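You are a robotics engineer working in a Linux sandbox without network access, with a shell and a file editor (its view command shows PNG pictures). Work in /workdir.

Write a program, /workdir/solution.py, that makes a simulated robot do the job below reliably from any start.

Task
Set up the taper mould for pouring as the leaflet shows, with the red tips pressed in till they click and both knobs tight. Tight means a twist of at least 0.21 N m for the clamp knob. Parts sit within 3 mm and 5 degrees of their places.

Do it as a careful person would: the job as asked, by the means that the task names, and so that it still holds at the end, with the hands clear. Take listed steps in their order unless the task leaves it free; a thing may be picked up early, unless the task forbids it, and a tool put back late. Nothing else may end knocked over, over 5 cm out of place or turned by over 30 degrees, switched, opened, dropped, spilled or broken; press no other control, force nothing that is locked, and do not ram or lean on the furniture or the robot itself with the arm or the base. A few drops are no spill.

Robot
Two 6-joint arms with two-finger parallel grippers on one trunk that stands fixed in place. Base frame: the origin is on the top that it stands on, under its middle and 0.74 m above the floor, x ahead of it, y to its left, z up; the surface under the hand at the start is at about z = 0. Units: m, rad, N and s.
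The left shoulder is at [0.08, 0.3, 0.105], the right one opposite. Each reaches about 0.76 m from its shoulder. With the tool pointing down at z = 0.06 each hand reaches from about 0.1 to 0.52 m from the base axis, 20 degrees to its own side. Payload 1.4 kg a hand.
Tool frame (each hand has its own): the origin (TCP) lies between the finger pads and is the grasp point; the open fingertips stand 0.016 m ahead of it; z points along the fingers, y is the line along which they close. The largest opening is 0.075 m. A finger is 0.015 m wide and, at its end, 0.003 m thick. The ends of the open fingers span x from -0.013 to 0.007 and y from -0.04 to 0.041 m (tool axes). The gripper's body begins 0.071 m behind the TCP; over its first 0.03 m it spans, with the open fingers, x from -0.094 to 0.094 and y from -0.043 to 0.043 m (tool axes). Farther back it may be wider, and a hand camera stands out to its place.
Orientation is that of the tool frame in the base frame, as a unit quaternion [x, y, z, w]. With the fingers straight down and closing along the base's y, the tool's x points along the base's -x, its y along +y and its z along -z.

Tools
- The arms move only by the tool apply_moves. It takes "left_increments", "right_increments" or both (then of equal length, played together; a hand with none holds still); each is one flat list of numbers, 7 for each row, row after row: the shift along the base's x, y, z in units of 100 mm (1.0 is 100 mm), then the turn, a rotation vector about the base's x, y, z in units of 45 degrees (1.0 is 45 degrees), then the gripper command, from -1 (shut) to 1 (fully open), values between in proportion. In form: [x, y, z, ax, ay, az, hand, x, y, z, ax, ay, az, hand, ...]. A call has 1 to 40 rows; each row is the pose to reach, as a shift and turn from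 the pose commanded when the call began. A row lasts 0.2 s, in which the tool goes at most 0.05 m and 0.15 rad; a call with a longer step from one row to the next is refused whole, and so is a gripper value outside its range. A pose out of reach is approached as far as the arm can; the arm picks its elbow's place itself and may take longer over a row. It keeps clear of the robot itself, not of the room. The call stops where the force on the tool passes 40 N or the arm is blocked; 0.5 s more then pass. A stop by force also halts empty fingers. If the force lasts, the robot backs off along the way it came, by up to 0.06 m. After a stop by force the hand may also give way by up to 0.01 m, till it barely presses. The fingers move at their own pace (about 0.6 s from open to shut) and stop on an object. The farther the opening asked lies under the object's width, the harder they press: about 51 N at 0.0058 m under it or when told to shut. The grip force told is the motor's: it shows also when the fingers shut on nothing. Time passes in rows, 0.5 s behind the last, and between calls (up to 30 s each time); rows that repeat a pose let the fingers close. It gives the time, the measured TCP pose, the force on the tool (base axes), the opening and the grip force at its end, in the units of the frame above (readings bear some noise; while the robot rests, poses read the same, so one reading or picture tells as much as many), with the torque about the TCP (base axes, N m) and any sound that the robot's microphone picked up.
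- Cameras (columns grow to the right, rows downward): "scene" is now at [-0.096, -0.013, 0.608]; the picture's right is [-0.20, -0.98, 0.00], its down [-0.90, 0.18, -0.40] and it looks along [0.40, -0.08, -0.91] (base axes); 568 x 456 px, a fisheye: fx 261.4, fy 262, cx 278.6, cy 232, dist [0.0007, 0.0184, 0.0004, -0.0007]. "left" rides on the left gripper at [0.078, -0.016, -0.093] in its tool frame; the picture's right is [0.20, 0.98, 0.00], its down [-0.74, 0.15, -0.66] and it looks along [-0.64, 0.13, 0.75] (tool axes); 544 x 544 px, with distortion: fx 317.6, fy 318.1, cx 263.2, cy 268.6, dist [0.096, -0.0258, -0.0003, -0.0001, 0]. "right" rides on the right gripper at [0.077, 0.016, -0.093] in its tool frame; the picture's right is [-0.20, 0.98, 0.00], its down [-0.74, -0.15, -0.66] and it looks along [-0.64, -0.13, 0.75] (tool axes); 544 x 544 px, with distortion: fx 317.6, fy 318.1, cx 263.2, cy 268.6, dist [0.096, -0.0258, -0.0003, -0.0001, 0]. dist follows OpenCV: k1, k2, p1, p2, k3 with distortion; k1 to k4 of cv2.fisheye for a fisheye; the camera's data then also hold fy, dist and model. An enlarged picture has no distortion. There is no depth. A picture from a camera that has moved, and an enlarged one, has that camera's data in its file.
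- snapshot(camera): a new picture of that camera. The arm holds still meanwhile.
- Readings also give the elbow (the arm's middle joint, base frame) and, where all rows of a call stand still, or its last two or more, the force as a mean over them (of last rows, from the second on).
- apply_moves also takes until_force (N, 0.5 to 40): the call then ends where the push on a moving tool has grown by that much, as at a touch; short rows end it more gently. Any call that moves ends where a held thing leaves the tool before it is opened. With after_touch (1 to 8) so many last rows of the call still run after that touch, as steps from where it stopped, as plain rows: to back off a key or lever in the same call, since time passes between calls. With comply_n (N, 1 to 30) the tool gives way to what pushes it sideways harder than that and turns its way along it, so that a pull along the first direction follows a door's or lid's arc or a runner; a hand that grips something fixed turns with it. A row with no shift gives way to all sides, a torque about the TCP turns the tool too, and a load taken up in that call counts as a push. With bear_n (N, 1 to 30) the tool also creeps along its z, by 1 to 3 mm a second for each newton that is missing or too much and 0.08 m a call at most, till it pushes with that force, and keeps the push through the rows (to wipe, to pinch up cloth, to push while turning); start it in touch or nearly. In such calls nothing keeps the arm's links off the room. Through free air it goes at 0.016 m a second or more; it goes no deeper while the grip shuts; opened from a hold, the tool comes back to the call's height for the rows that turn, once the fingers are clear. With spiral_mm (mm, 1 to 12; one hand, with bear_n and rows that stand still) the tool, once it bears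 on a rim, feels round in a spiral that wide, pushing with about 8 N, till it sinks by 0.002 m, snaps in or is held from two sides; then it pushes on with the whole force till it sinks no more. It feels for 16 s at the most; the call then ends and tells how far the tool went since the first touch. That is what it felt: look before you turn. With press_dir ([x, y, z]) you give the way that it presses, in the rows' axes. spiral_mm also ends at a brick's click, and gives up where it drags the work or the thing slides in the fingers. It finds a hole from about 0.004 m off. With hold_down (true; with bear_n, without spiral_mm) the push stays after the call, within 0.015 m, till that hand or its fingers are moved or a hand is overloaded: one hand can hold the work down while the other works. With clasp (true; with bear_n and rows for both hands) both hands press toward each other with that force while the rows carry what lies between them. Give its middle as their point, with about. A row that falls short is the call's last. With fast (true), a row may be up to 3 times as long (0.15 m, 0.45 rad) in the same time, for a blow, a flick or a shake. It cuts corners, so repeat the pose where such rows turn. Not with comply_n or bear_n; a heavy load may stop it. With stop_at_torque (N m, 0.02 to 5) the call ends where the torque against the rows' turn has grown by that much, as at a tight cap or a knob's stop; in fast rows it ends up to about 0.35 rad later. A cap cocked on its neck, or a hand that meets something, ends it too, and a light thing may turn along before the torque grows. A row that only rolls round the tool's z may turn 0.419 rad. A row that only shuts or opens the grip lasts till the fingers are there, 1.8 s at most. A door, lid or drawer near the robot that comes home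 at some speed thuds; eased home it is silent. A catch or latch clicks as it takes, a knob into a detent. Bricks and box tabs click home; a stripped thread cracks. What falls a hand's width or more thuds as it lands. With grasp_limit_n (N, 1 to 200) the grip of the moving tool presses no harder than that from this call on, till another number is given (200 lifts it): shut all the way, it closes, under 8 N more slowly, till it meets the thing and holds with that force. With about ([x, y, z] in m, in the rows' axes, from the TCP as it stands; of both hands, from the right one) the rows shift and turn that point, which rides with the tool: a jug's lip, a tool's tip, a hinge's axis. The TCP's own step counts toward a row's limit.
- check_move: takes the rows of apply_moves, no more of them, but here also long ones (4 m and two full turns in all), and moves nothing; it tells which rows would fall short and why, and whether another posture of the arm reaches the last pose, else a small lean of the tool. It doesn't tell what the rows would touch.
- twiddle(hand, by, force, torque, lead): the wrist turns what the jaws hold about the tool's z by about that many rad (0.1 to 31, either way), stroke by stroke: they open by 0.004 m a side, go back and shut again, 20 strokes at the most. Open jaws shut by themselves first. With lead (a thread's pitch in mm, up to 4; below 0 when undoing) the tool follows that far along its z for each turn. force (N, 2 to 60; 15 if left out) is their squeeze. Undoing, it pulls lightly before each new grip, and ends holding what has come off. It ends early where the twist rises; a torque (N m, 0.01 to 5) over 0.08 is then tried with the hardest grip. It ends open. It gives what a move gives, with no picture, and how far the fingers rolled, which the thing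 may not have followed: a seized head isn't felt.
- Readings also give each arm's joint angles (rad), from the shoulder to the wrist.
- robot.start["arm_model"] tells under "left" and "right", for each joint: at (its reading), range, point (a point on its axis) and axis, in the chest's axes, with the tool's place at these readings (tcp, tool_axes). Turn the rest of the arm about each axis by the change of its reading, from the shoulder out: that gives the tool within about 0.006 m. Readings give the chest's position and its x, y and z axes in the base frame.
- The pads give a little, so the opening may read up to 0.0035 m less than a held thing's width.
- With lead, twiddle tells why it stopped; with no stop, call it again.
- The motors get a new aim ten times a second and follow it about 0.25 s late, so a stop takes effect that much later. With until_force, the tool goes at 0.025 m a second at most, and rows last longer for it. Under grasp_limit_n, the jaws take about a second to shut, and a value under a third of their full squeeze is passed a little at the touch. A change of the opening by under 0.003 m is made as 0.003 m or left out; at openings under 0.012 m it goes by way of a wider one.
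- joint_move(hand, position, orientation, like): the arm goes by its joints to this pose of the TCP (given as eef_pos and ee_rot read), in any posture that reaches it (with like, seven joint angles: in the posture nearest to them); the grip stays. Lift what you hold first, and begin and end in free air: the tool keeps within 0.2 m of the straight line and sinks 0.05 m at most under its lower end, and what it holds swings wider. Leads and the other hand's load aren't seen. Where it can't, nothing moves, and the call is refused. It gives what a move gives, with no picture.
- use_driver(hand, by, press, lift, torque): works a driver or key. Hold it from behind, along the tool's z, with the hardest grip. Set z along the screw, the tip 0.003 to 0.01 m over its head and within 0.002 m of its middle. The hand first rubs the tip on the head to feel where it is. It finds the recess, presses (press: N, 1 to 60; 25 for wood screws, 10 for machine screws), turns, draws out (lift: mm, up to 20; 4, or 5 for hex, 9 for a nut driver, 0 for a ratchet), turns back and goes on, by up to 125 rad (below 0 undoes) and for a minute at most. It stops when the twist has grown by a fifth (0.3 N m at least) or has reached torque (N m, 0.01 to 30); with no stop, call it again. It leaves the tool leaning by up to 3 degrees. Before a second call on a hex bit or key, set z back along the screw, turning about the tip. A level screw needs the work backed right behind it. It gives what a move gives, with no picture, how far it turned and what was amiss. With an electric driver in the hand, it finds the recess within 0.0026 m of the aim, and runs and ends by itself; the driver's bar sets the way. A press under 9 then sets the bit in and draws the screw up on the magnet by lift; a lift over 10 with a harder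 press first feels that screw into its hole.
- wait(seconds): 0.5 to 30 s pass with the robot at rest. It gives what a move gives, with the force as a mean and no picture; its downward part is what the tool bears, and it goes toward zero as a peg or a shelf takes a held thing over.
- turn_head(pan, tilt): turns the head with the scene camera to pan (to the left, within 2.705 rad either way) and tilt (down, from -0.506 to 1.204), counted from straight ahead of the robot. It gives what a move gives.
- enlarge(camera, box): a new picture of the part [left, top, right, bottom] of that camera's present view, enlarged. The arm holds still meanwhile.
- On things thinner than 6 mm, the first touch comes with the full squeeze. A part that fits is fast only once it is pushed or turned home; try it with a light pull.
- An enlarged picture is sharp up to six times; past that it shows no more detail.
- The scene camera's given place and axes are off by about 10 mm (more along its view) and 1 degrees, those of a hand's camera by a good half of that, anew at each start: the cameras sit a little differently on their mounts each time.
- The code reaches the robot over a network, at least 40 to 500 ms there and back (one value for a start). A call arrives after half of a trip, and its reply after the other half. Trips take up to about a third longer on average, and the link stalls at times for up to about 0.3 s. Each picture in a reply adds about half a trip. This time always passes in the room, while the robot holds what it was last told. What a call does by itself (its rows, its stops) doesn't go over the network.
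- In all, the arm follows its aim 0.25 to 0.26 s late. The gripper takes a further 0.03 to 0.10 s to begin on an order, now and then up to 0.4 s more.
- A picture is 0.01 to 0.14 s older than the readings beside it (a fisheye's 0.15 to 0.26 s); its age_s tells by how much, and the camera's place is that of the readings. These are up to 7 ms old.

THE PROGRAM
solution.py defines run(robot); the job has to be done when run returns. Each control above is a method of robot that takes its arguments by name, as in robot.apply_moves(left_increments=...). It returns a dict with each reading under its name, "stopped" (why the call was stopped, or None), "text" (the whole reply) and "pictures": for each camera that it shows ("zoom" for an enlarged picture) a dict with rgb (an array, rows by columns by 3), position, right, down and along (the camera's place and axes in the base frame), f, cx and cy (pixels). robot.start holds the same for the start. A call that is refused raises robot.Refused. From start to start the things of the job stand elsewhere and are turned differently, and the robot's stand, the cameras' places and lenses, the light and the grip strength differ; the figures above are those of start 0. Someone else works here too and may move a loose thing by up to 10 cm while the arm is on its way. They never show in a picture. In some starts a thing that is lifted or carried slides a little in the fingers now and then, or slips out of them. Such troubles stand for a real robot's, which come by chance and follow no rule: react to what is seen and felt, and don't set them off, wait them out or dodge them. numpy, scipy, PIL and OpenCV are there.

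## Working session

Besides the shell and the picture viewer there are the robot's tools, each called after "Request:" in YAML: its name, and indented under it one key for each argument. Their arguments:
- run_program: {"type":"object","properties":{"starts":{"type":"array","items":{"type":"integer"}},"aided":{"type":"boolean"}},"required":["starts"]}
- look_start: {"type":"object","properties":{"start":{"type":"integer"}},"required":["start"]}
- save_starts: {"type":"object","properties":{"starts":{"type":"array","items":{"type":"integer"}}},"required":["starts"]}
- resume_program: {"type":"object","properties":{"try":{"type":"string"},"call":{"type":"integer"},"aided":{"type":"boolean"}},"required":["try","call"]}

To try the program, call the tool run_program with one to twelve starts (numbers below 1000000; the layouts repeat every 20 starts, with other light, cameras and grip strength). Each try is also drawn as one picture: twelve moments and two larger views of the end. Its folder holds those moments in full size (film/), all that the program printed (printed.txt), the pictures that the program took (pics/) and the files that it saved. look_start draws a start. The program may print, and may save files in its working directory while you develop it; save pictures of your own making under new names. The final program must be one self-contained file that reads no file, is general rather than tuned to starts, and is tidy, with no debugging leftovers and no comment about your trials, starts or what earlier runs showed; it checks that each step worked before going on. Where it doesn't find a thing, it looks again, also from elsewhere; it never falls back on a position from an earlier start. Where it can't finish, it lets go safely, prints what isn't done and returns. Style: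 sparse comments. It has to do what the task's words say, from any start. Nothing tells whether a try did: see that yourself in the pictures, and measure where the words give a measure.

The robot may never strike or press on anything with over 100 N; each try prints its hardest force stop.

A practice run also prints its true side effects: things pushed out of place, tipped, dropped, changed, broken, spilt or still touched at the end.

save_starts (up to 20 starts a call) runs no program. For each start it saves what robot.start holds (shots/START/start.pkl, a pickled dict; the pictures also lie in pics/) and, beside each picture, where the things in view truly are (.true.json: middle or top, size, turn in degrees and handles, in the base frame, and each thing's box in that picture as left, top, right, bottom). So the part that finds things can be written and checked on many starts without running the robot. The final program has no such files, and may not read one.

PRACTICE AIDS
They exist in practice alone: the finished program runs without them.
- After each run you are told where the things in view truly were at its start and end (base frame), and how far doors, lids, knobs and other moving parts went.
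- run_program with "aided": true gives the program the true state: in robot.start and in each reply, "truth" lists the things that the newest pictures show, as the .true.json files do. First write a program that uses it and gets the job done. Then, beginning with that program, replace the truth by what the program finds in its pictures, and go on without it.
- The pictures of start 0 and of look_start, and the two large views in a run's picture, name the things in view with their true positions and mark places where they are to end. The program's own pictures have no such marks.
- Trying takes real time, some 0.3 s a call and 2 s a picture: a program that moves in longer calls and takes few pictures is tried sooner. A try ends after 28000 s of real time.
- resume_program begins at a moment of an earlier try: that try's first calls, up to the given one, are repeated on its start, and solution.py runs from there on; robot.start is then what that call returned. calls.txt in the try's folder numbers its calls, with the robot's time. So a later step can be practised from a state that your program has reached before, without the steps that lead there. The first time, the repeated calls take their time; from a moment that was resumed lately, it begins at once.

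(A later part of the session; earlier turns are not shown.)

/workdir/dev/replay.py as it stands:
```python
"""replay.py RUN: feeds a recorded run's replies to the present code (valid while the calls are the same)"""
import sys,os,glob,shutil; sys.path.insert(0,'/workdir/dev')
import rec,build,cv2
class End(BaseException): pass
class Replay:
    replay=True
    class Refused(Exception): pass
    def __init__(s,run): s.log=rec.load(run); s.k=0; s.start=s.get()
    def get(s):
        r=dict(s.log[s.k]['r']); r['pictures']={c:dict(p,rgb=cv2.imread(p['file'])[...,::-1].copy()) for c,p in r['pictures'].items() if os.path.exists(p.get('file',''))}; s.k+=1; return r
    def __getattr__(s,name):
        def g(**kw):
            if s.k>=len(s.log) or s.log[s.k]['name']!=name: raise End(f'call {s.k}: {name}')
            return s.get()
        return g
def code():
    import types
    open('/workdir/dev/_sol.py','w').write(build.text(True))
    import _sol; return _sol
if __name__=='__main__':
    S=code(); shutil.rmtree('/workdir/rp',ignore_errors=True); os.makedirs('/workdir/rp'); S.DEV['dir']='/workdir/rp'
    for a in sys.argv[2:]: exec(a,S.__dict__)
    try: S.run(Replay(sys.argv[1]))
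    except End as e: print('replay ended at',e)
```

```bash
cd /workdir && cat src/6_find*
```

```text
# ---------------------------------------------------------------- finding things on the table

CELL = 0.003
GRID = np.stack(np.meshgrid(np.arange(-0.15, 0.84, CELL), np.arange(-0.9, 1.05, CELL), indexing="ij"), -1)
CELLS = np.pad(GRID.reshape(-1, 2), ((0, 0), (0, 1)))


def colours(view):
    """How much each pixel looks like each of the colours in the job."""
    r, g, b = np.log(view.soft + 8).transpose(2, 0, 1)
    wood = ramp(r - b, 0.4, 0.55) * ramp(r - g, 0.1, 0.18) * ramp(r - g, 0.62, 0.52) * ramp(g - b, 1.1, 0.95)
    light = g - (np.percentile(g[wood > 0.5], 60) if wood.mean() > 0.03 else np.median(g))
    grey = ramp(r - b, 0.6, 0.4)
    return {"wood": wood * ramp(light, -0.9, -0.6),
            "red": ramp(r - g, 0.75, 1.1),
            "teal": ramp(g - r, 0.0, 0.15) * ramp(b - r, -0.1, 0.05) * ramp(light, 0.3, 0.0),
            "gold": np.maximum(ramp(g - b, 0.9, 1.25) * ramp(r - g, 0.65, 0.5), ramp(g - b, 0.35, 0.5) * ramp(r - g, 0.12, 0.06)),
            "brown": ramp(r - g, 0.25, 0.42) * ramp(r - g, 1.0, 0.8) * ramp(light, -0.35, -0.7),
            "grey": grey,
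            "black": grey * ramp(light, -0.25, -0.55),
            "pale": grey * ramp(light, -0.6, -0.2),
            "white": grey * ramp(light, 0.1, 0.4)}


# The patch by which a kind is spotted: colour, height over its foot, half length and half width (mm).
PATCHES = {BASE: ("teal", 10, 170, 40), TIP: ("red", 14, 14, 14), BRACE: ("brown", 7, 165, 22),
           TUBE: ("black", 100, 8, 8), TROUGH: ("pale", 14, 165, 26), KNOB: ("black", 19, 15, 15),
           BRIDGE: ("gold", 10, 114, 8), PIN: ("white", 146, 7, 7)}
FALLEN = {TUBE: ("grey", 12, 50, 12), PIN: ("white", 7, 8, 8)}


class Survey:
    """Views of the table, laid out as maps from above."""

    def __init__(self, room, views):
        self.room, self.views = room, []
        for view in views:
            T, coarse = view.camera.world(), np.mgrid[0:view.size[1]:6, 0:view.size[0]:6][::-1].transpose(1, 2, 0)
            rays = np.c_[(coarse.reshape(-1, 2) - view.c) / view.f, np.ones(coarse.size // 2)]
            hidden = room.behind_arms(at(T, unit(rays)), view.camera).reshape(coarse.shape[:2])
            maps = {name: cv2.blur(np.uint8(255 * image), (3, 3)) for name, image in colours(view).items()}
            self.views.append((view, maps, cv2.resize(np.uint8(~hidden), tuple(int(n) for n in view.size))))
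            del view.rgb, view.soft, view.slopes

    def map(self, colour, height):
        total, weight = np.zeros((2, *GRID.shape[:2]), np.float32)
        for view, maps, free in self.views:
            uv = view.pixel(at(inv(view.camera.world()), CELLS + height * UP).reshape(*GRID.shape[:2], 3))
            seen = view.inside(uv) * view.sample(uv, free)
            total, weight = total + seen * view.sample(uv, maps[colour]), weight + seen
        return total / np.maximum(255 * weight, 1)

    def spots(self, patch, foot, offsets=(0.0,), count=4):
        """The likeliest places (score, x, y, yaw) of a part with its foot at that height, or of a row of them."""
        colour, height, long, wide = patch
        image = self.map(colour, foot + height * MM)
        n = int((long + 30 + np.abs(offsets).max() / MM) * MM / CELL)
        x, y = np.mgrid[-n:n + 1, -n:n + 1] * CELL / MM
        best, yaws, found = np.zeros_like(image), np.zeros(image.shape), []
        period = 2 * math.pi if abs(sum(offsets)) > MM else math.pi
        for yaw in np.arange(0, period, 3 * DEG) if long > wide or np.any(offsets) else [0.0]:
            u, v = x * math.cos(yaw) + y * math.sin(yaw), y * math.cos(yaw) - x * math.sin(yaw)
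            d = np.min([np.maximum(abs(u - o / MM) - long, abs(v) - wide) if long > wide else np.hypot(u - o / MM, v) - wide
                        for o in offsets], 0)
            inner, band = ramp(d, 2, -1), (d > 7) & (d < 19)
            score = cv2.filter2D(image, -1, inner / inner.sum() - band / band.sum())
            yaws[score > best] = yaw
            best = np.maximum(best, score)
        best[self.room.out_of_bounds(CELLS).reshape(best.shape)] = 0
        for _ in range(count):
            cell = np.unravel_index(best.argmax(), best.shape)
            if best[cell] > 0.2:
                found.append((best[cell], *GRID[cell], yaws[cell]))
                note("spot", patch, GRID[cell].round(3), round(yaws[cell] / DEG), round(best[cell], 2)) if OPT.get("spots") else 0  # dev
            P = at(inv(flat(*GRID[cell], 0, yaws[cell])), CELLS)[:, :2]
            best[(length(P / [0.03 + 0.7 * long * MM, 0.036]) < 1).reshape(best.shape)] = 0
        return found

    def add_walls(self):
        """The walls that bound the table, and the top beside it with what lies there."""
        wood = cv2.morphologyEx((self.map("wood", 0) > 0.5).astype(np.uint8), cv2.MORPH_OPEN, np.ones((9, 9))) > 0
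        wood &= GRID[..., 0] > 0.05
        if not wood.any():
            raise Trouble("the table is not seen")
        (_, right), (back, left) = np.percentile(GRID[wood], (0.1, 99.9), axis=0) / MM
        self.room.walls = Shape().box(back, 1500, -1500, 1500, 0, 1500).box(-500, 1500, max(left, 395), 1500, 0, 1500)
        self.room.walls.box(170, back, -1500, right - 20, 0, 70).box(-500, back, -1500, right, -10, 0)
        note("walls", back, left, right)  # dev

    def add_leaflet(self):
        """Whatever large and pale stands on the table, leaning back."""
        room, eye = self.room, self.room.scene.world()[:3, 3]
        pale = (self.map("pale", 0).ravel() > 0.5) & (room.walls.distance(CELLS) > 0.02) & (CELLS[:, 0] > 0.25)
        for body in room.bodies():
            back = inv(body.world())
            pale[pale] = ~body.kind.shape.hides(at(back, CELLS[pale]), at(back, eye), 5 * MM)
        pale = cv2.erode(pale.reshape(GRID.shape[:2]).astype(np.uint8), np.ones((3, 3)))
        count, labels, stats, _ = cv2.connectedComponentsWithStats(pale)
        for k in range(1, count):
            if stats[k, cv2.CC_STAT_AREA] > 0.015 / CELL ** 2:
                P = GRID[labels == k] / MM
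                front = np.percentile(P[:, 0], 2)
                foot = P[P[:, 0] < front + 30, 1]
                for z in range(0, 280, 40):
                    room.walls.box(front - 8 + 0.45 * z, front + 220, foot.min() - 10, foot.max() + 10, z, z + 40)
                note("leaflet", front, foot.min(), foot.max())  # dev


class Finder:
    def __init__(self, room):
        self.room, self.first, self.vain, self.shunned = room, None, 0, []

    def map_fixtures(self):
        """Lays out walls, leaflet and the brace's rest by what is now known of the head's camera."""
        self.first.add_walls()
        self.first.add_leaflet()
        brace, rest = self.room.parts[BRACE][0], self.room.parts[REST][0]
        if brace.known:
            rest.put(shifted(brace.T, -BRACE.stand * UP), spread(0, 0))

    def scan(self):
        square = np.array([(-1, -1, 0), (-1, 1, 0), (1, -1, 0), (1, 1, 0)]) * 0.21
        centres = itertools.product((0.1, 0.43), (-0.52, -0.16, 0.2, 0.6), (0,))
        return Survey(self.room, (self.room.look(self.room.scene, square + c, 0) for c in centres))

    def taken(self, body, T):
        """Whether it would lie out of bounds or inside something else."""
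        middle, family = at(T, body.kind.corners.mean(0, keepdims=True)), self.room.family(body)
        others = [other for other in self.room.bodies() if other not in family and other.kind is not REST]
        margin = max(0.25 * body.kind.width, 4 * MM)
        return self.room.out_of_bounds(middle)[0] or self.room.stand.distance(middle)[0] < 0.012 or any(
            other.kind.shape.distance(at(inv(other.world()), middle))[0] < margin for other in others)

    def shun(self, body):
        """Forgets a body whose place is not borne out; other places are preferred from now on."""
        self.shunned += [at(body.T, body.kind.core)[:2]] * (body.parent is None)
        body.lose()

    def doubtful(self, point):
        return any(length(point[:2] - other) < 0.025 for other in self.shunned)

    def load(self, body):
        return [other for group in self.room.parts.values() for other in group if other.parent is body and other.known]

    def rests(self, body, x, y, yaw):
        """The ways in which a part that has strayed may have come to rest at a spot, on the table or on the base."""
        kind, base = body.kind, self.room.base
        ground = (BASE.stand + 0.012) * (BASE.shape.distance(at(inv(base.T), [(x, y, 0.009)]))[0] < 0)
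        yaws = yaw + np.arange(0, 6.28, math.pi if kind is TUBE else 20 * DEG)
        return [kind.resting(x, y, a, tilt, ground) for tilt in kind.rests if body.strayed
                for a in (yaws if math.sin(tilt) > 0.5 else [yaw])]

    def places(self, survey, body):
        """Where a missing body may be, by the colour of its uppermost parts: each spot's score and likely poses."""
        kind, load = body.kind, self.load(body)
        top = max((b for b in load if b.kind.long), key=lambda b: b.T[2, 3], default=None)
        if kind in HOLDERS:
            spots = survey.spots(PATCHES[load[0].kind], load[0].kind.stand, [b.T[0, 3] for b in load], 3)
        elif top:
            spots = survey.spots(PATCHES[top.kind], kind.stand + top.T[2, 3])
        else:
            spots = survey.spots(PATCHES[kind], kind.stand, count=9 + kind.count)
        if kind is BASE:
            spots = [(score, x, y, yaw_of(body.T) + wrap(yaw - yaw_of(body.T), math.pi)) for score, x, y, yaw in spots]
        fallen = survey.spots(FALLEN[kind], 0, count=12) if kind in FALLEN else []
        places = [(spot, self.rests(body, *spot[1:])) for spot in fallen]
        places += [(spot, [flat(*spot[1:3], kind.stand, spot[3])] + self.rests(body, *spot[1:]) * (kind is not PIN)) for spot in spots]
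        return sorted(((spot[0] - 0.35 * self.doubtful(np.array(spot[1:])), poses) for spot, poses in places), key=lambda place: -place[0])

    def try_places(self, body, places, camera):
        """Looks closely at the spots, and keeps the body in the pose that fits best by colour and by edges."""
        room, was, rated = self.room, (body.T, body.parent), []
        for score, poses in places:
            poses = [T for T in poses if not self.taken(body, T)]
            if poses and (body.kind in HOLDERS or all(fit.share < 0.72 for _, fit in rated)):
                body.put(poses[0], STILL)
                view = room.look(camera, [kin.corners() for kin in room.family(body)] + [at(T, body.kind.corners) for T in poses])
                fits = [room.suppose(view, body, T) for T in poses]
                fits = sorted((fit for fit in fits if fit.share), key=lambda fit: -fit.evidence)
                rated += [(score + fits[0].share, fit) for fit in fits]
        for _, fit in sorted(rated, key=lambda rating: -rating[0]):
            fit.accept()
            if not self.taken(body, body.T) and (body.kind is not BLOCK or room.check(camera, body)):
                note("FOUND", body.kind.name, "%.2f" % fit.share, body.middle() / MM, tilt_of(body.T) / DEG, yaw_of(body.T) / DEG, *true_of(body))  # dev
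                return True
        body.known, (body.T, body.parent) = False, was
        return False

    def reconsider(self, view, body):
        """Takes a look-alike pose that fits a close view better: a hole further on, or another way up. Tells whether it did."""
        if body.kind.long:
            poses = [body.T @ flat(x * MM, 0) for x in ROW if x]
        else:
            poses = self.rests(body, *at(body.T, body.kind.core)[:2], yaw_of(body.T))
        if body.parent or not poses:
            return False
        best = max((self.room.suppose(view, body, T) for T in poses), key=lambda fit: fit.evidence)
        present = self.room.suppose(view, body, body.T)
        note("  alias", body.kind.name, "%.2f %.1f, %.2f %.1f" % (*present[:2], *best[:2]))  # dev
        if best.share < 0.68 or best.evidence < 1.2 * present.evidence + 2:
            return False
        was = body.T
        best.accept()
        return length(was[:3, 3] - body.T[:3, 3]) > 0.015

    def missing(self, kinds):
        return [body for kind in kinds for body in self.room.parts[kind]
                if not body.known and (kind not in HOLDERS or self.load(body))]

    def find(self, survey, camera):
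        for kind in (BASE, BLOCK, RACK, TROUGH, BRACE, BRIDGE, TIP, KNOB, TUBE, PIN):
            for body in self.missing([kind]):
                if body.T[:2, 3].any() or body.parent:
                    loose = body.parent is None
                    body.known = True
                    unlikely = loose and (self.taken(body, body.T) or self.doubtful(at(body.T, kind.core)))
                    body.known = body.found() and not unlikely and bool(
                        self.room.check(camera, body, NUDGED, stricter=0.2 * (loose and not kind.long)))
            missing = sorted(self.missing([kind]), key=lambda body: not body.strayed)
            places = self.places(survey, missing[0]) if missing else []
            for body in missing:
                if not self.try_places(body, places, camera):
                    break

    def peer(self, target):
        """Searches round a point with the nearer hand's camera."""
        room = self.room
        arm = room.arms[int(target[1] < 0)]
        room.park(room.other(arm))
        if room.base.known and not arm.calibrated:
            room.calibrate(arm)
        postures = room.viewpoints(arm, target, (0.25, 0.32))
        if len(postures) and not arm.held:
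            steep = (arm.fk(postures) @ arm.camera.T)[:, 2, 2]
            room.travel(arm, postures[(steep + 0.1 * length(postures - arm.posture())).argmin()])
            picture = room.robot.enlarge(camera=arm.hand, box=[0, 0, *map(int, arm.camera.size)])["pictures"]["zoom"]
            self.find(Survey(room, [View(picture, arm.camera)]), arm.camera)

    def search(self, kinds):
        """Looks for whatever is missing till those kinds are found: from above, then with the hands' cameras."""
        room = self.room
        for swing in (0.0, 0.7, -0.7):
            if not self.missing(kinds):
                return
            for arm in room.arms:
                room.park(arm, swing)
            survey = self.scan()
            if not self.first:
                survey.add_walls()
            self.find(survey, room.scene)
            if not self.first:
                self.first = survey
                self.map_fixtures()
        for x, y in ((0.1, 0.47), (0.1, -0.47), (0.42, 0.1), (0.2, 0.1), (0.2, -0.1), (0.42, -0.1), (0.35, 0.4), (0.35, -0.4)):
            if self.missing(kinds):
                self.peer(np.array([x, y, 0]))
        self.vain += bool(self.missing(kinds))
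        for holder in self.missing(HOLDERS):
            for body in self.load(holder):
                body.T, body.parent = pose(), None
                body.lose()

    def review(self):
        """Forgets what is no longer where it was."""
        room = self.room
        for body in room.bodies():
            if body.parent is None and room.check(room.scene, body, NUDGED) is False:
                body.lose()
```

```bash
cd /workdir && cat src/4_arm*
```

```text
# ---------------------------------------------------------------- the arms

STIFFNESS = np.array([80, 80, 80, 10, 10, 10.0])
FRICTION = np.array([0.3, 0.45, 0.5, 0.33, 0.42, 0.4]) * DEG
PLAY = np.array([0.14, 0.02, 0.01, 0.03, 0.055, 0.06]) * DEG
# How a joint's true angle differs from its reading: always, by torque, by angle, and from place to place.
ERRORS = np.array([[0] * 6, [0, 0.02, 0, 0.45, 0.3, 0], [0] * 6, [0] * 6]) * DEG
ERROR_SIZES = np.array([[1.4, 1.1, 1.1, 2.2, 1.7, 1.8], [0, 0.03, 0.04, 0.45, 0.5, 0.1],
                        [0.1, 0.1, 0.1, 0.4, 0.2, 0.1], [0.07, 0.07, 0.07, 0.12, 0.14, 0.1]]) * DEG
USUAL = np.array([0, 0, 1.8, 1, 1.57, 0])


class Trouble(Exception):
    """A step that did not work."""


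def between(A, B, shift, turn=0.1):
    """Evenly spaced poses after A, up to B."""
    d, w = B[:3, 3] - A[:3, 3], rotvec(B[:3, :3] @ A[:3, :3].T)
    n = int(max(length(d) / shift, length(w) / turn)) + 1
    return [pose(A[:3, 3] + d * k / n, rot(w * k / n) @ A[:3, :3]) for k in range(1, n + 1)]


class Arm(Linkage):
    """One arm as it truly is. Postures are true joint angles; its orders allow for errors, friction and load."""

    def __init__(self, robot, belief, hand):
        super().__init__(hand)
        self.robot, self.belief, self.hand, self.ideal, self.errors = robot, belief, hand, Linkage(hand), ERRORS.copy()
        self.slots = belief.add(self, np.r_[ERROR_SIZES.ravel(), 0.35 * DEG, 0.6 * DEG, 1.3 * MM])
        self.nudge(np.r_[np.zeros(25), -0.6 * DEG, -1.4 * MM])
        self.lag = np.stack([np.zeros(6), FRICTION], 1)
        self.lag_doubt = np.tile(np.diag([0.2 * DEG, 0.12 * DEG]) ** 2, (6, 1, 1))
        self.way, self.q, self.opening, self.told = np.zeros(6), None, WIDEST, WIDEST
        self.held, self.errand, self.thrust, self.calibrated, self.adrift = None, None, 0.0, False, True
        self.read(robot.start)
        self.sent = self.tcp
        self.camera = Camera(belief, hand, robot.start["pictures"][hand], self)
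        self.eye, self.drift = self.camera.T[:3, 3].copy(), np.zeros(3)

    def read(self, reply):
        self.reply, self.gap = reply, reply[self.hand + "_finger_gap"]
        if self.held:
            self.held.clicks += any("heard" in line and ("snap" in line or "click" in line) for line in reply["text"].splitlines())
        self.tcp = pose(reply[self.hand + "_eef_pos"], Rotation.from_quat(reply[self.hand + "_ee_rot"]).as_matrix())
        q = np.array(reply[self.hand + "_joint angles"])[[0, 1, 3, 4, 5, 6]]
        finer = self.ideal.ik(self.tcp)
        if finer is not None and np.abs(finer - q).max() < DEG:
            q = (q + 2 * finer) / 3
        keep = 1.0 if self.q is None else math.exp(-np.abs(q - self.q).max() / 0.6)
        self.errors[3] *= keep
        self.belief.fade(self.slots[18:24], keep, np.diag((1 - keep ** 2) * ERROR_SIZES[3] ** 2 + (0.03 * DEG) ** 2))
        self.q, self.causes = q, self.causes_at(q)

    def keep_up(self, picture):
        """Reads the joints anew where a picture of its camera shows that the arm has crept."""
        if length(picture["position"] - at(self.tcp, self.eye) - self.drift) > 1.2 * MM:
            before = self.tcp  # dev
            self.read(self.robot.wait(seconds=0.5))
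            note("  crept", self.hand, (self.tcp - before)[:3, 3] / MM)  # dev
            self.drift = picture["position"] - at(self.tcp, self.eye)

    def nudge(self, dx):
        """The joints' errors, then the tilt of the mount and the length of the upper arm."""
        self.errors += dx[:24].reshape(4, 6)
        self.mount[:3, :3] = rot(np.r_[dx[24:26], 0]) @ self.mount[:3, :3]
        self.upper += dx[26]
        self.low, self.high = LOW + self.errors[0] + 0.01, HIGH + self.errors[0] - 0.01

    def burden(self, q, thrust=0.0):
        """Joint torques from the held part's weight and from what it is pressed on."""
        weight, point = (self.held.kind.weight, self.held.T[:3, 3]) if self.held else (0, PAD)
        return self.leverage(q, point) * (thrust - weight)

    def causes_at(self, q):
        return np.array([np.ones(6), self.own_weight(q) + self.burden(q), q - USUAL, np.ones(6)])

    def error(self, causes):
        return (self.errors * causes).sum(0) - PLAY * self.way

    def posture(self):
        return self.q + self.error(self.causes)

    def world(self):
        return self.fk(self.posture())

    def motion(self):
        _, points, axes = self.chain(self.posture())
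        joints, tilts = np.c_[np.cross(points, axes), axes].T, adjoint(pose(points[0]))[:, 3:5]
        J = np.zeros((6, len(self.belief.P)))
        J[:, self.slots] = np.c_[np.tile(joints, 4) * self.causes.ravel(), tilts, np.r_[unit(points[2] - points[1]), 0, 0, 0]]
        return J

    def hull(self):
        return self.balls(self.posture(), self.gap)

    def holds(self):
        return self.held is not None and self.gap > self.held.kind.width - 8 * MM

    def play(self, A):
        """Doubt about the held part, given in the tool's axes at the pads."""
        return adjoint(inv(self.held.T) @ pose(PAD)) @ A

    def slips(self):
        """How the held part may have slid: most likely straight down, else in any way between the pads."""
        sag = doubt(1.2, 1.2, 7, 1, 1 + 3 * self.held.kind.long, 1)
        return adjoint(pose(at(inv(self.held.T), PAD))) @ sag, self.play(doubt(5, 1, 5, 1, 6, 1))

    def twist(self):
        return self.reply[self.hand + "_moment"][2]

    def rows(self, poses, opening):
        rows = [np.r_[10 * (T[:3, 3] - self.sent[:3, 3]), rotvec(T[:3, :3] @ self.sent[:3, :3].T) * 4 / math.pi,
                      2 * opening / WIDEST - 1] for T in poses]
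        return {self.hand + "_increments": np.ravel(rows).tolist()}

    def send(self, poses, **options):
        """Plays the poses as rows, once the fingers have their new opening; tells whether they all ran."""
        poses, self.told = [self.sent] * (self.opening != self.told) + poses, self.opening
        poses = [T for A, B in zip([self.sent] + poses, poses) for T in between(A, B, 0.049, 0.147)]
        while poses:
            batch = list(itertools.takewhile(lambda T: apart(T, self.sent)[1] < 2.9, poses[:40]))
            self.read(self.robot.apply_moves(**self.rows(batch, self.opening), **options))
            self.sent, poses = batch[-1], poses[len(batch):]
            if self.reply["stopped"] or "out of reach" in self.reply["text"]:
                note("STOPPED", self.hand, sounds(self.reply))  # dev
                self.settle()
                return False
        return True

    def settle(self):
        """Takes the pose that the arm has reached for its commanded one."""
        self.sent, self.way, self.thrust, self.adrift = self.tcp, np.zeros(6), 0.0, True
        if not self.reply["stopped"]:
            self.anchor()

    def anchor(self):
        """Rows count from the commanded pose, which is only roughly known after a stop; this sets it outright."""
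        if self.adrift:
            place = dict(position=self.sent[:3, 3].tolist(), orientation=Rotation.from_matrix(self.sent[:3, :3]).as_quat().tolist())
            with contextlib.suppress(self.robot.Refused):
                self.read(self.robot.joint_move(hand=self.hand, like=list(self.reply[self.hand + "_joint angles"]), **place))
                self.adrift = bool(self.reply["stopped"])
                self.sent = self.tcp if self.adrift else self.sent
            note("  anchored", self.hand, not self.adrift, (self.tcp - self.sent)[:3, 3] / MM, sounds(self.reply))  # dev

    def follow(self, postures, thrust=None, **options):
        """Goes through the postures, a row for each. In contact it presses down with thrust; else it learns its lag."""
        orders, before, last = [], self.q, self.posture()
        for q in postures:
            self.thrust += np.clip((thrust or 0) - self.thrust, -8, 8)
            self.way, sag = np.clip(self.way + (q - last) / (0.12 * DEG), -1, 1), self.burden(q, self.thrust) / STIFFNESS
            order = q - self.error(self.causes_at(q - self.errors[0])) - sag + self.lag[:, 0] + self.way * self.lag[:, 1]
            orders.append(np.clip(order, LOW + 0.002, HIGH - 0.002))
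            last = q
        if not self.send(list(self.ideal.fk(np.array(orders))), **options):
            return False
        if thrust is None and not self.adrift:
            self.learn_lag(orders[-1] - self.q + sag, np.abs(self.q - before))
        return True

    def learn_lag(self, lag, moved):
        far = min(moved.max() / 0.5, 1)
        self.lag[:, 0] *= 1 - 0.4 * far
        self.lag_doubt += np.diag([(0.03 + 0.12 * far) * DEG, 0.01 * DEG]) ** 2
        for j in np.flatnonzero((moved > 0.2 * DEG) & (np.abs(self.way) > 0.9)):
            h, P = np.array([1, self.way[j]]), self.lag_doubt[j]
            gain = P @ h / (h @ P @ h + (0.15 * DEG) ** 2)
            self.lag[j] += gain * np.clip(lag[j] - h @ self.lag[j], -DEG, DEG)
            self.lag_doubt[j] -= np.outer(gain, h @ P)

    def reach(self, T):
        q = self.ik(T)
        if q is None:
            raise Trouble("a pose is out of reach")
        return q

    def line(self, *goals, pace=0.012, thrust=None):
        """Straight moves of the tool through the poses."""
        poses = [T for A, B in zip((self.world(),) + goals, goals) for T in between(A, B, pace)]
        return self.follow([self.reach(T) for T in poses + poses[-1:] * (2 if thrust else 0)], thrust)

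    def let_go(self, opening, distance):
        """Opens the hand and draws it straight back, as far as the arm can."""
        postures = (self.ik(T, 0.01) for T in between(self.world(), backed(self.world(), distance), 0.006))
        self.opening = min(opening, WIDEST)
        self.follow([self.posture(), *itertools.takewhile(lambda q: q is not None, postures)])

    def grip(self, force):
        self.opening = self.told = 0.0
        return self.send([self.sent] * 2, grasp_limit_n=force)

    def relax(self):
        self.way = np.zeros(6)
        return self.follow([self.posture()] * (1 + int(self.thrust / 8)), 0)
```

```bash
cd /workdir/runs/039_start100 && sed -n 160,325p notes.txt | grep -v "see#" | cut -c1-190 | head -90
```

```text
[178 168s] at grip [ 0.32 -0.11  1.43]
[179 170s] shut 27.799999999999997 11.3
[181 171s] in hand [ 0.39 -0.07  1.7 ] [ 0.14  1.14 -0.17] gap 27.8
[181 171s] travel left tries 0 cost 8 rows 7 hit 0.0
[184 177s]   lower 0 [-1.  -0.8  0.3] [0.  0.2 0.2] F [0.8, -0.2, 3.2] Mz -0.02 gap 27.8 
[185 178s]   lower 0 [-1.5 -0.5  0.1] [0.  0.2 0.1] F [0.3, 0.2, 5.3] Mz 0.05 gap 27.8 
[187 181s] travel left tries 0 cost 21 rows 21 hit 0.0
[192 187s] ==== PLAN tip right cost 4.4 lean 20 -0.04
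[192 187s] travel right tries 0 cost 21 rows 21 hit 0.0
[194 194s] !!!! TROUBLE the tip is not where it was
[194 194s] travel right tries 0 cost 21 rows 21 hit 0.0
[216 199s] FOUND tip 0.90 [ 11.41 172.28  12.  ] 0.002650586039691647 4.287942188862151e-06
[216 199s] ==== PLAN tip right cost 3.7 lean 10 -0.04
[216 199s] travel right tries 0 cost 18 rows 18 hit 0.0
[218 210s]     tip [217.9 108.9  12. ] yaw -0.0 tilt 0.0 sd [0.5 0.5 0.1] true [219. 109.  12.] -159.0 0
[220 212s] at grip [ 0.31 -0.38 -0.76]
[221 215s] shut 28.099999999999998 11.5
[223 216s] in hand [ 1.17 -0.06  3.33] [-0.01  0.75 -0.07] gap 27.8 true [0.219, 0.108, 0.022] [0.01, 0.034] 0
[223 216s] travel right tries 0 cost 16 rows 13 hit 0.0
[228 221s] hover [ 1.   0.9 14.5] [ 0.3 -0.2 -0. ] F [-0.1, -1.5, 0.4] Mz 0.02 gap 30.2  true [0.25, -0.161, 0.034] [0.022, 0.047] 1
[229 224s]   land [0.3 0.7 6.6] [ 0.1 -0.1  0.1] F [-0.9, 0.0, 4.0] Mz 0.02 gap 30.2  true [0.25, -0.161, 0.027] [0.014, 0.039] 1
[231 226s]   press 12 [-0.7 -1.   2.3] [-0.3  0.2 -0.1] F [-0.1, -0.1, 16.4] Mz -0.02 gap 29.6  true [0.25, -0.163, 0.023] [0.01, 0.036] 2
[232 227s]   press 19 [-1.1 -0.7 -0.7] [-0.3  0.4 -0.1] F [0.5, 0.6, 19.7] Mz -0.05 gap 29.6 ['heard: snap'] true [0.249, -0.162, 0.02] [0.008, 0.033] 1
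[237 229s] down [-0.6 -0.9  0.6] [ 0.6  0.2 -0.2] F [-0.2, -0.4, 1.0] Mz -0.01 gap 29.9  true [0.25, -0.162, 0.02] [0.008, 0.033] 1
[239 232s] released [-0.  -0.5  0.7] [ 0.9 -0.3 -0.2] F [-0.7, 0.9, -1.4] Mz -0.07 gap 39.0  true [0.249, -0.162, 0.02] [0.008, 0.033] 1
[239 232s] SEATED tip 
[239 232s] ==== PLAN tip right cost 3.5 lean 10 0.0
[239 232s] travel right tries 0 cost 10 rows 10 hit 0.0
[241 236s]     tip [160.    1.2  12. ] yaw 29.8 tilt 0.0 sd [0.5 0.5 0.1]
[243 238s] at grip [-0.92  0.1  -1.52]
[245 240s] at grip [-0.9  -0.13 -0.18]
[246 243s] shut 27.799999999999997 11.1
[248 244s] in hand [-0.63 -0.    1.88] [-0.07  0.66 -0.17] gap 27.8
[248 244s] travel right tries 0 cost 15 rows 12 hit 0.0
[253 249s] hover [-0.4 -0.8 15. ] [ 0.1  0.  -0.2] F [-0.6, -1.4, 0.2] Mz -0.09 gap 28.9 
[254 251s]   land [-0.6 -0.1  7.1] [ 0.1  0.1 -0. ] F [0.5, -0.7, 2.1] Mz 0.01 gap 30.2 
[256 253s]   press 12 [-0.3  0.4  3. ] [-0.  0. -0.] F [0.8, -0.5, 14.1] Mz 0.04 gap 29.9 
[257 255s]   press 19 [-0.8 -0.2 -0.6] [ 0.   0.2 -0.1] F [0.2, 0.4, 18.8] Mz 0.0 gap 29.9 ['heard: snap']
[262 257s] down [-0.2 -1.1  0.3] [-0.8 -0.5 -0.1] F [0.4, -0.2, 0.3] Mz 0.02 gap 30.2 
[264 260s] released [-0.9 -1.4  1.8] [-1.1 -0.2 -0.1] F [0.1, -0.1, -1.5] Mz -0.01 gap 39.0 
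[264 260s] SEATED tip 
[264 260s] ==== PLAN tip right cost 3.8 lean 10 0.04
[264 260s] travel right tries 0 cost 8 rows 8 hit 0.0
[266 264s]     tip [ 144.4 -113.8   12. ] yaw 0.0 tilt 0.0 sd [0.4 0.4 0.1]
[268 266s] at grip [-0.35 -0.95  0.23]
[269 268s] shut 27.599999999999998 10.5
[271 270s] in hand [ 0.46 -0.09  1.71] [-0.1   0.98 -0.11] gap 27.6
[271 270s] travel right tries 0 cost 13 rows 9 hit 0.0
[276 274s] hover [-0.7  0.2 15. ] [ 0.2 -0.2  0.1] F [-0.2, 0.2, 0.5] Mz 0.01 gap 29.4 
[277 276s]   land [-1.1 -0.1  6.6] [ 0.1  0.3 -0.3] F [1.5, -0.2, 4.2] Mz 0.01 gap 29.6 
[279 279s]   press 12 [-0.5 -0.3  0.8] [0.1 0.3 0.3] F [1.0, 1.3, 13.7] Mz 0.0 gap 29.4 ['heard: snap']
[284 281s] down [0.3 0.5 1.2] [ 0.7 -0.5  0.5] F [1.9, -0.1, 0.9] Mz 0.02 gap 29.6 
[286 284s] released [0.4 0.4 1.6] [ 1.1 -0.3  0.5] F [-0.4, 0.7, -1.4] Mz -0.03 gap 39.5 
[286 284s] SEATED tip 
[287 284s] barred right [ 1.49  0.54  1.57  0.6   0.86 -0.96] [0.23]
[288 284s] barred right [1.46 0.74 1.24 1.1  1.22 1.74] [0.19]
[289 284s] barred right [ 1.53  0.43  1.77  0.32  1.   -0.64] [0.23]
[290 284s] barred right [ 1.48  0.7   1.29  0.97  0.77 -1.33] [0.2]
[291 284s] barred right [1.46 0.9  0.95 1.32 1.21 1.46] [0.39]
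[292 284s] barred right [1.42 0.74 1.3  1.04 1.08 1.7 ] [0.19]
[293 284s] barred right [1.42 0.94 0.95 1.33 1.08 1.4 ] [0.33]
[293 284s] ==== PLAN tip left cost inf lean 36 0.08
[293 284s] travel right tries 0 cost 18 rows 17 hit 0.0
[302 294s] barred right [ 1.34  0.99  0.84  0.56  1.22 -0.35] [0.64]
[303 294s] barred right [ 1.38  0.93  0.98  0.44  1.43 -0.13] [0.67]
[304 294s] barred right [1.38 0.75 1.35 0.98 0.94 1.66] [0.18]
[353 294s] ==== RELAY tip left 7.231969522405394 [ 0.12 -0.08] 0.0 0.0 lean 10
[353 294s] travel left tries 9 cost 546 rows 66 hit 17.8
[353 294s] !!!! TROUBLE there is no free way
[363 294s] ==== PLAN tip left cost inf lean 36 0.08
[372 294s] barred right [1.41 1.1  0.53 0.99 1.61 0.09] [0.62]
[373 294s] barred right [ 1.38  1.11  0.5   1.01  1.47 -0.16] [0.66]
[374 294s] barred right [1.41 0.86 1.03 0.59 1.63 0.09] [0.62]
[375 294s] barred right [ 1.37  0.86  1.02  0.6   1.44 -0.15] [0.66]
[425 294s] ==== RELAY tip left 7.324430062504173 [0.16 0.08] 0.0 0.0 lean 20
[425 294s] travel left tries 9 cost 736 rows 79 hit 24.2
[425 294s] !!!! TROUBLE there is no free way
```

View /workdir/runs/039_start100/film.png

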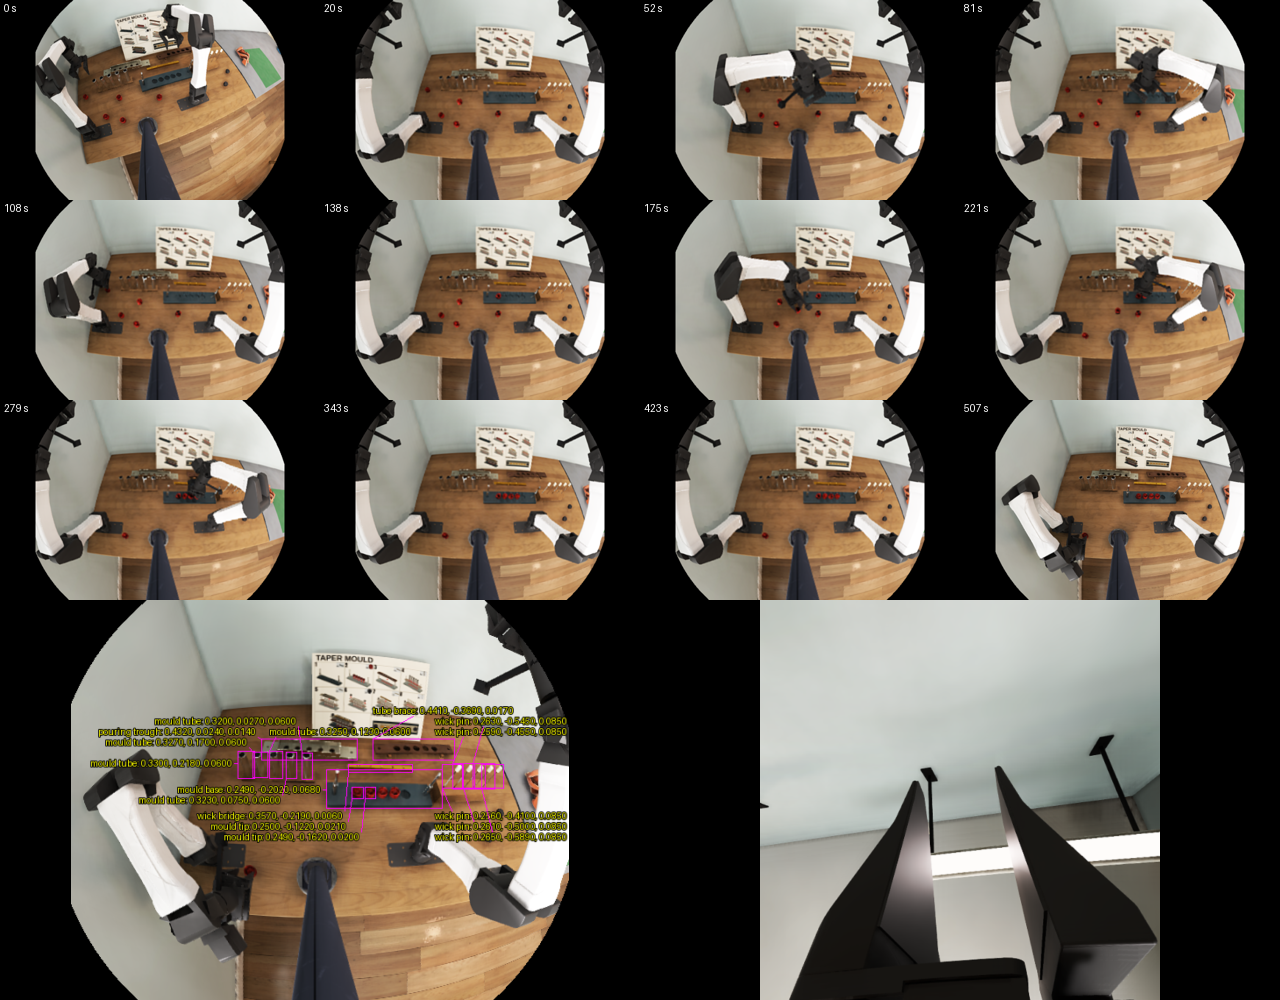

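```bash
cd /workdir/runs/039_start100 && sed -n 326,450p notes.txt | grep -v "see#\|barred" | cut -c1-170 | tail -50; ls | grep -v see0 | tr '\n' ' '; cat /workdir/dev/t_p.py | head -60
```

```text
[435 294s] ==== PLAN tip left cost inf lean 36 0.08
[488 294s] ==== RELAY tip left 8.59748896258459 [0.24 0.08] 0.0 0.0 lean 28
[488 294s] travel left tries 9 cost 312 rows 63 hit 7.6
[488 294s] !!!! TROUBLE there is no free way
[498 294s] ==== PLAN tip left cost inf lean 36 0.08
[550 294s] ==== RELAY tip left 7.410556049788492 [0.2  0.04] 0.0 0.0 lean 10
[550 294s] travel left tries 9 cost 643 rows 63 hit 22.6
[550 294s] !!!! TROUBLE there is no free way
[560 294s] ==== PLAN tip left cost inf lean 36 0.08
[616 294s] ==== RELAY tip left 8.505038914847837 [0.24 0.12] 0.0 0.0 lean 28
[616 294s] travel left tries 9 cost 432 rows 56 hit 14.2
[616 294s] !!!! TROUBLE there is no free way
[626 294s] ==== PLAN tip left cost inf lean 36 0.08
[673 294s] ==== RELAY tip left 9.032086508396272 [0.16 0.08] 0.0 0.0 lean 20
[673 294s] travel left tries 9 cost 544 rows 58 hit 19.3
[673 294s] !!!! TROUBLE there is no free way
[683 294s] ==== PLAN tip left cost inf lean 36 0.08
[732 294s] ==== RELAY tip left 9.732833726336732 [ 0.12 -0.12] 0.0 0.0 lean 10
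[732 294s] travel left tries 9 cost 357 rows 63 hit 10.4
[732 294s] !!!! TROUBLE there is no free way
[742 294s] ==== PLAN tip left cost inf lean 36 0.08
[786 294s] ==== RELAY tip left 8.72887662459588 [0.24 0.12] 0.0 0.0 lean 20
[786 294s] travel left tries 9 cost 103 rows 48 hit 0.0
[790 472s]   crept left [-0.1 -0.1  0. ]
[790 472s]   alias tip 0.75 27.0, 0.87 24.5
[790 472s]     tip [ 11.2 173.   12. ] yaw 0.0 tilt 0.0 sd [0.4 0.3 0.1]
[792 475s] at grip [-0.49 -1.54  0.17]
[794 477s] at grip [ 0.48 -0.45 -0.11]
[795 480s] shut 27.799999999999997 11.7
[797 481s] in hand [0.73 0.09 0.69] [ 0.13  0.64 -0.12] gap 27.8
[797 481s] travel left tries 9 cost 139 rows 22 hit 4.0
[797 481s] !!!! TROUBLE there is no free way
[797 481s] travel left tries 9 cost 331 rows 58 hit 11.0
[797 481s] !!!! TROUBLE there is no free way
[797 481s] travel left tries 9 cost 438 rows 53 hit 14.6
[797 481s] !!!! TROUBLE there is no free way
[797 481s] travel left tries 9 cost 539 rows 93 hit 11.8
[797 481s] !!!! TROUBLE there is no free way
[797 481s] !!!! STOPPED too many troubles
[797 481s] travel left tries 0 cost 3 rows 2 hit 0.0
[800 501s]   lower 0 [-0.1  0.3  1.4] [ 0.2 -0.3 -0.2] F [0.2, -0.2, -0.2] Mz 0.03 gap 27.8 
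[801 502s]   lower 0 [-0.1  0.2 -0.5] [ 0.1 -0.3 -0.1] F [-1.6, 0.8, 5.4] Mz 0.03 gap 27.8 
[802 503s]   lower 2 [-0.2  0.2 -1. ] [ 0.1 -0.3 -0. ] F [-0.3, 1.3, 7.0] Mz 0.01 gap 27.8 
[804 507s] travel left tries 9 cost 569 rows 52 hit 21.1
[804 507s] !!!! STOPPED there is no free way
calls.txt cp0075.pkl cp0100.pkl cp0187.pkl cp0207.pkl cp0239.pkl cp0264.pkl cp0286.pkl cp0363.pkl cp0435.pkl cp0498.pkl cp0560.pkl cp0626.pkl cp0683.pkl cp0742.pkl film film.png fits.pkl log.pkl notes.txt pics printed.txt res.pkl solution.py """t_p.py [layouts]: the planner alone on the frozen layouts"""
from replay import *
S=code(); globals().update({k:v for k,v in S.__dict__.items() if not k.startswith('__')}); DEV['dir']='/workdir/rp'
import time,types
LAY=pickle.load(open('/workdir/dev/layouts.pkl','rb'))
def prepared(k):
    job=Job(types.SimpleNamespace(start=pickle.load(open(f'/workdir/shots/{k}/start.pkl','rb')),Refused=KeyError,check_move=lambda **k:dict(text=""))); room=job.room
    room.park=lambda *a:0; room.walls.solids=LAY[k]['walls']
    for kind,g in room.parts.items():
        for b,(T,known) in zip(g,LAY[k]['parts'][kind.name]):
            if known: b.put(T,spread(1,1),b.parent)
    for a in room.arms: a.q=PARK.copy(); a.causes=a.causes_at(a.q); a.calibrated=True
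    return job
if __name__=='__main__':
  for k in [int(a) for a in sys.argv[1:]] or range(20):
    job=prepared(k); room=job.room; out=[]; t=time.time()
    def put_down(arm,spot): job.b.put(spot,spread(1,1)); out.append(f"RELAY[{job.b.kind.name} {arm.hand[0]} {spot[:2,3]}]")
    def pick(arm,body,G,draw): job.b,job.G=body,G
    def place(arm,guide,seat):
        b=job.b; out.append(f'{arm.hand[0]}{180-tilt_of(job.G)/DEG:.0f}'+(f'@{at(job.G,PAD)[0]/MM:.0f},{at(job.G,PAD)[2]/MM:.0f}' if b.kind.long else '')+(f'({job.c:.0f})' if job.c>6 else ''))
        b.put(seat,spread(1,1),guide); b.seated=True
    def note(*a):
        if a[0]=='==== PLAN': job.c=float(a[3].split()[1]); out.extend([f'<{job.c:.0f}>']*(job.c>DEAR and a[1]=='tip'))
    job.put_down,job.pick,job.place,S.note=put_down,pick,place,note; job.finder.search=lambda k:0
    for kind in ORDER:
        if kind is BRACE: job.make_room()
        out.append(kind.name[:3].upper())
        for _ in range(12):
            if not all(b.seated for b in room.parts[kind]):
                try: job.fit(kind)
                except Trouble as e: out.append('**X**'); break
    print(k,*out,'%.0fs'%(time.time()-t),flush=True)
```

```bash
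cd /workdir && sed -n 1,200p src/1_geo* | sed -n '/class Linkage/,$p'; grep -n "PARK\|^LOW\|^HIGH\|^HAND\|^LINKS\|^RADII\|^MARGINS\|^FINGERS\|^CRANK" src/1_geo* | cut -c1-200; grep -n -A12 "def robot_shape" src/*
```

```text
class Linkage:
    """The geometry of an arm. Most methods take one posture or many."""

    def __init__(self, hand):
        self.side, self.upper, self.low, self.high = SIDE[hand], UPPER, LOW, HIGH
        self.mount = pose((0.06, -0.3 * self.side, 0.105))

    def chain(self, q):
        """The tool's pose, a point on each joint's axis, and that axis."""
        s, q = self.side, np.moveaxis(q, -1, 0)
        swing, pitch = self.mount[:3, :3] @ spin(2, s * q[0]), q[1] + q[2] + q[3]
        out, across, up = swing[..., 0], swing[..., 1], swing[..., 2]
        points = [self.mount[:3, 3] + d * out for d in (0, 0.02)]
        for link, a in ((self.upper, q[1]), (FORE, q[1] + q[2] - CRANK), (WRIST, pitch)):
            points.append(points[-1] + link * (np.sin(a)[..., None] * out + np.cos(a)[..., None] * up))
        wrist = swing @ spin(1, pitch)
        R = wrist @ spin(0, s * (q[4] - math.pi / 2)) @ spin(2, s * q[5])
        axes = [s * up, across, across, across, s * wrist[..., 0], s * R[..., 2]]
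        return pose(points[4] + R @ TOOL, R), np.stack(points + points[-1:], -2), np.stack(axes, -2)

    def fk(self, q):
        return self.chain(q)[0]

    def ik(self, T, margin=0.0):
        """The posture for a tool pose, or None where it is out of reach."""
        s, back = self.side, self.mount[:3, :3].T
        w = back @ (T[:3, 3] - T[:3, :3] @ TOOL - self.mount[:3, 3])
        swing = math.atan2(w[1], w[0])
        M = spin(2, -swing) @ back @ T[:3, :3]
        pitch = math.atan2(M[0, 2], M[2, 2]) % (2 * math.pi)
        u = math.hypot(w[0], w[1]) - 0.02 - WRIST * math.sin(pitch)
        v = w[2] - WRIST * math.cos(pitch)
        c = (u * u + v * v - self.upper ** 2 - FORE ** 2) / (2 * self.upper * FORE)
        if abs(c) > 1 or abs(M[1, 2]) > 1:
            return None
        bend = math.acos(c)
        rise = math.atan2(u, v) - math.atan2(FORE * math.sin(bend), self.upper + FORE * c)
        q = np.array([s * swing, rise, bend + CRANK, wrap(pitch - rise - bend - CRANK),
                      math.pi / 2 - s * math.asin(M[1, 2]), s * math.atan2(M[1, 0], M[1, 1])])
        return q if (q > self.low + margin).all() and (q < self.high - margin).all() and bend > 5 * margin else None

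    def raised(self, q, height):
        """The posture with the tool that much higher, leaning outward as far as its reach demands."""
        T, _, axes = self.chain(q)
        T = shifted(T, height * UP)
        higher = (self.ik(turned(T, -lean * axes[1], T[:3, 3]), 0.04) for lean in np.arange(0, 1.5, 0.05))
        return next((posture for posture in higher if posture is not None), q)

    def leverage(self, q, point=PAD):
123:LOW = np.array([-2.583, -1.535, 0.035, -1.535, 0.035, -2.059])
124:HIGH = np.array([3.019, 2.059, 3.054, 1.535, 3.106, 2.059])
125:PARK = np.array([0.0, -0.7, 1.6, 0.3, 1.57, 0.0])
142:HAND = hand_balls()
144:LINKS = np.array([(1, 40, 0, 44), (1, 90, 0, 34), (1, 135, 0, 32), (1, 180, 0, 33), (1, 225, 0, 40), (2, 0, 0, 50),
147:RADII = np.r_[HAND[:, 3], 19 * MM, 36 * MM, LINKS[:, 3] * MM]
148:FINGERS = np.flatnonzero(HAND[:, 5])
149:MARGINS = np.r_[HAND[:, 4], 5 * MM, 6 * MM, np.full(len(LINKS), 10 * MM)]
src/2_parts.py:178:def robot_shape():
src/2_parts.py-179-    s = Shape().drum(0, 0, 90, 55).drum(-15, 90, 330, 42).drum(-60, 330, 700, 75)
src/2_parts.py-180-    for y in (-300, 300):
src/2_parts.py-181-        s.box(22, 98, y - 102, y + 102, 0, 6).drum(60, 0, 140, 46, y)
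src/2_parts.py-182-    return s
src/2_parts.py-183-
src/2_parts.py-184-
src/2_parts.py-185-class Kind:
src/2_parts.py-186-    """A sort of part. Lengths come in mm.
src/2_parts.py-187-
src/2_parts.py-188-    period: the turn after which it looks the same; stand: the height of its foot where it waits;
src/2_parts.py-189-    holds: (x, z) of the places to grip it, and their drawback; draw: the lift that frees it; seats: (x, z)
src/2_parts.py-190-    of its foot on its guide; ledge: the height over its seat at which it enters; play: how far it can shift there;
```

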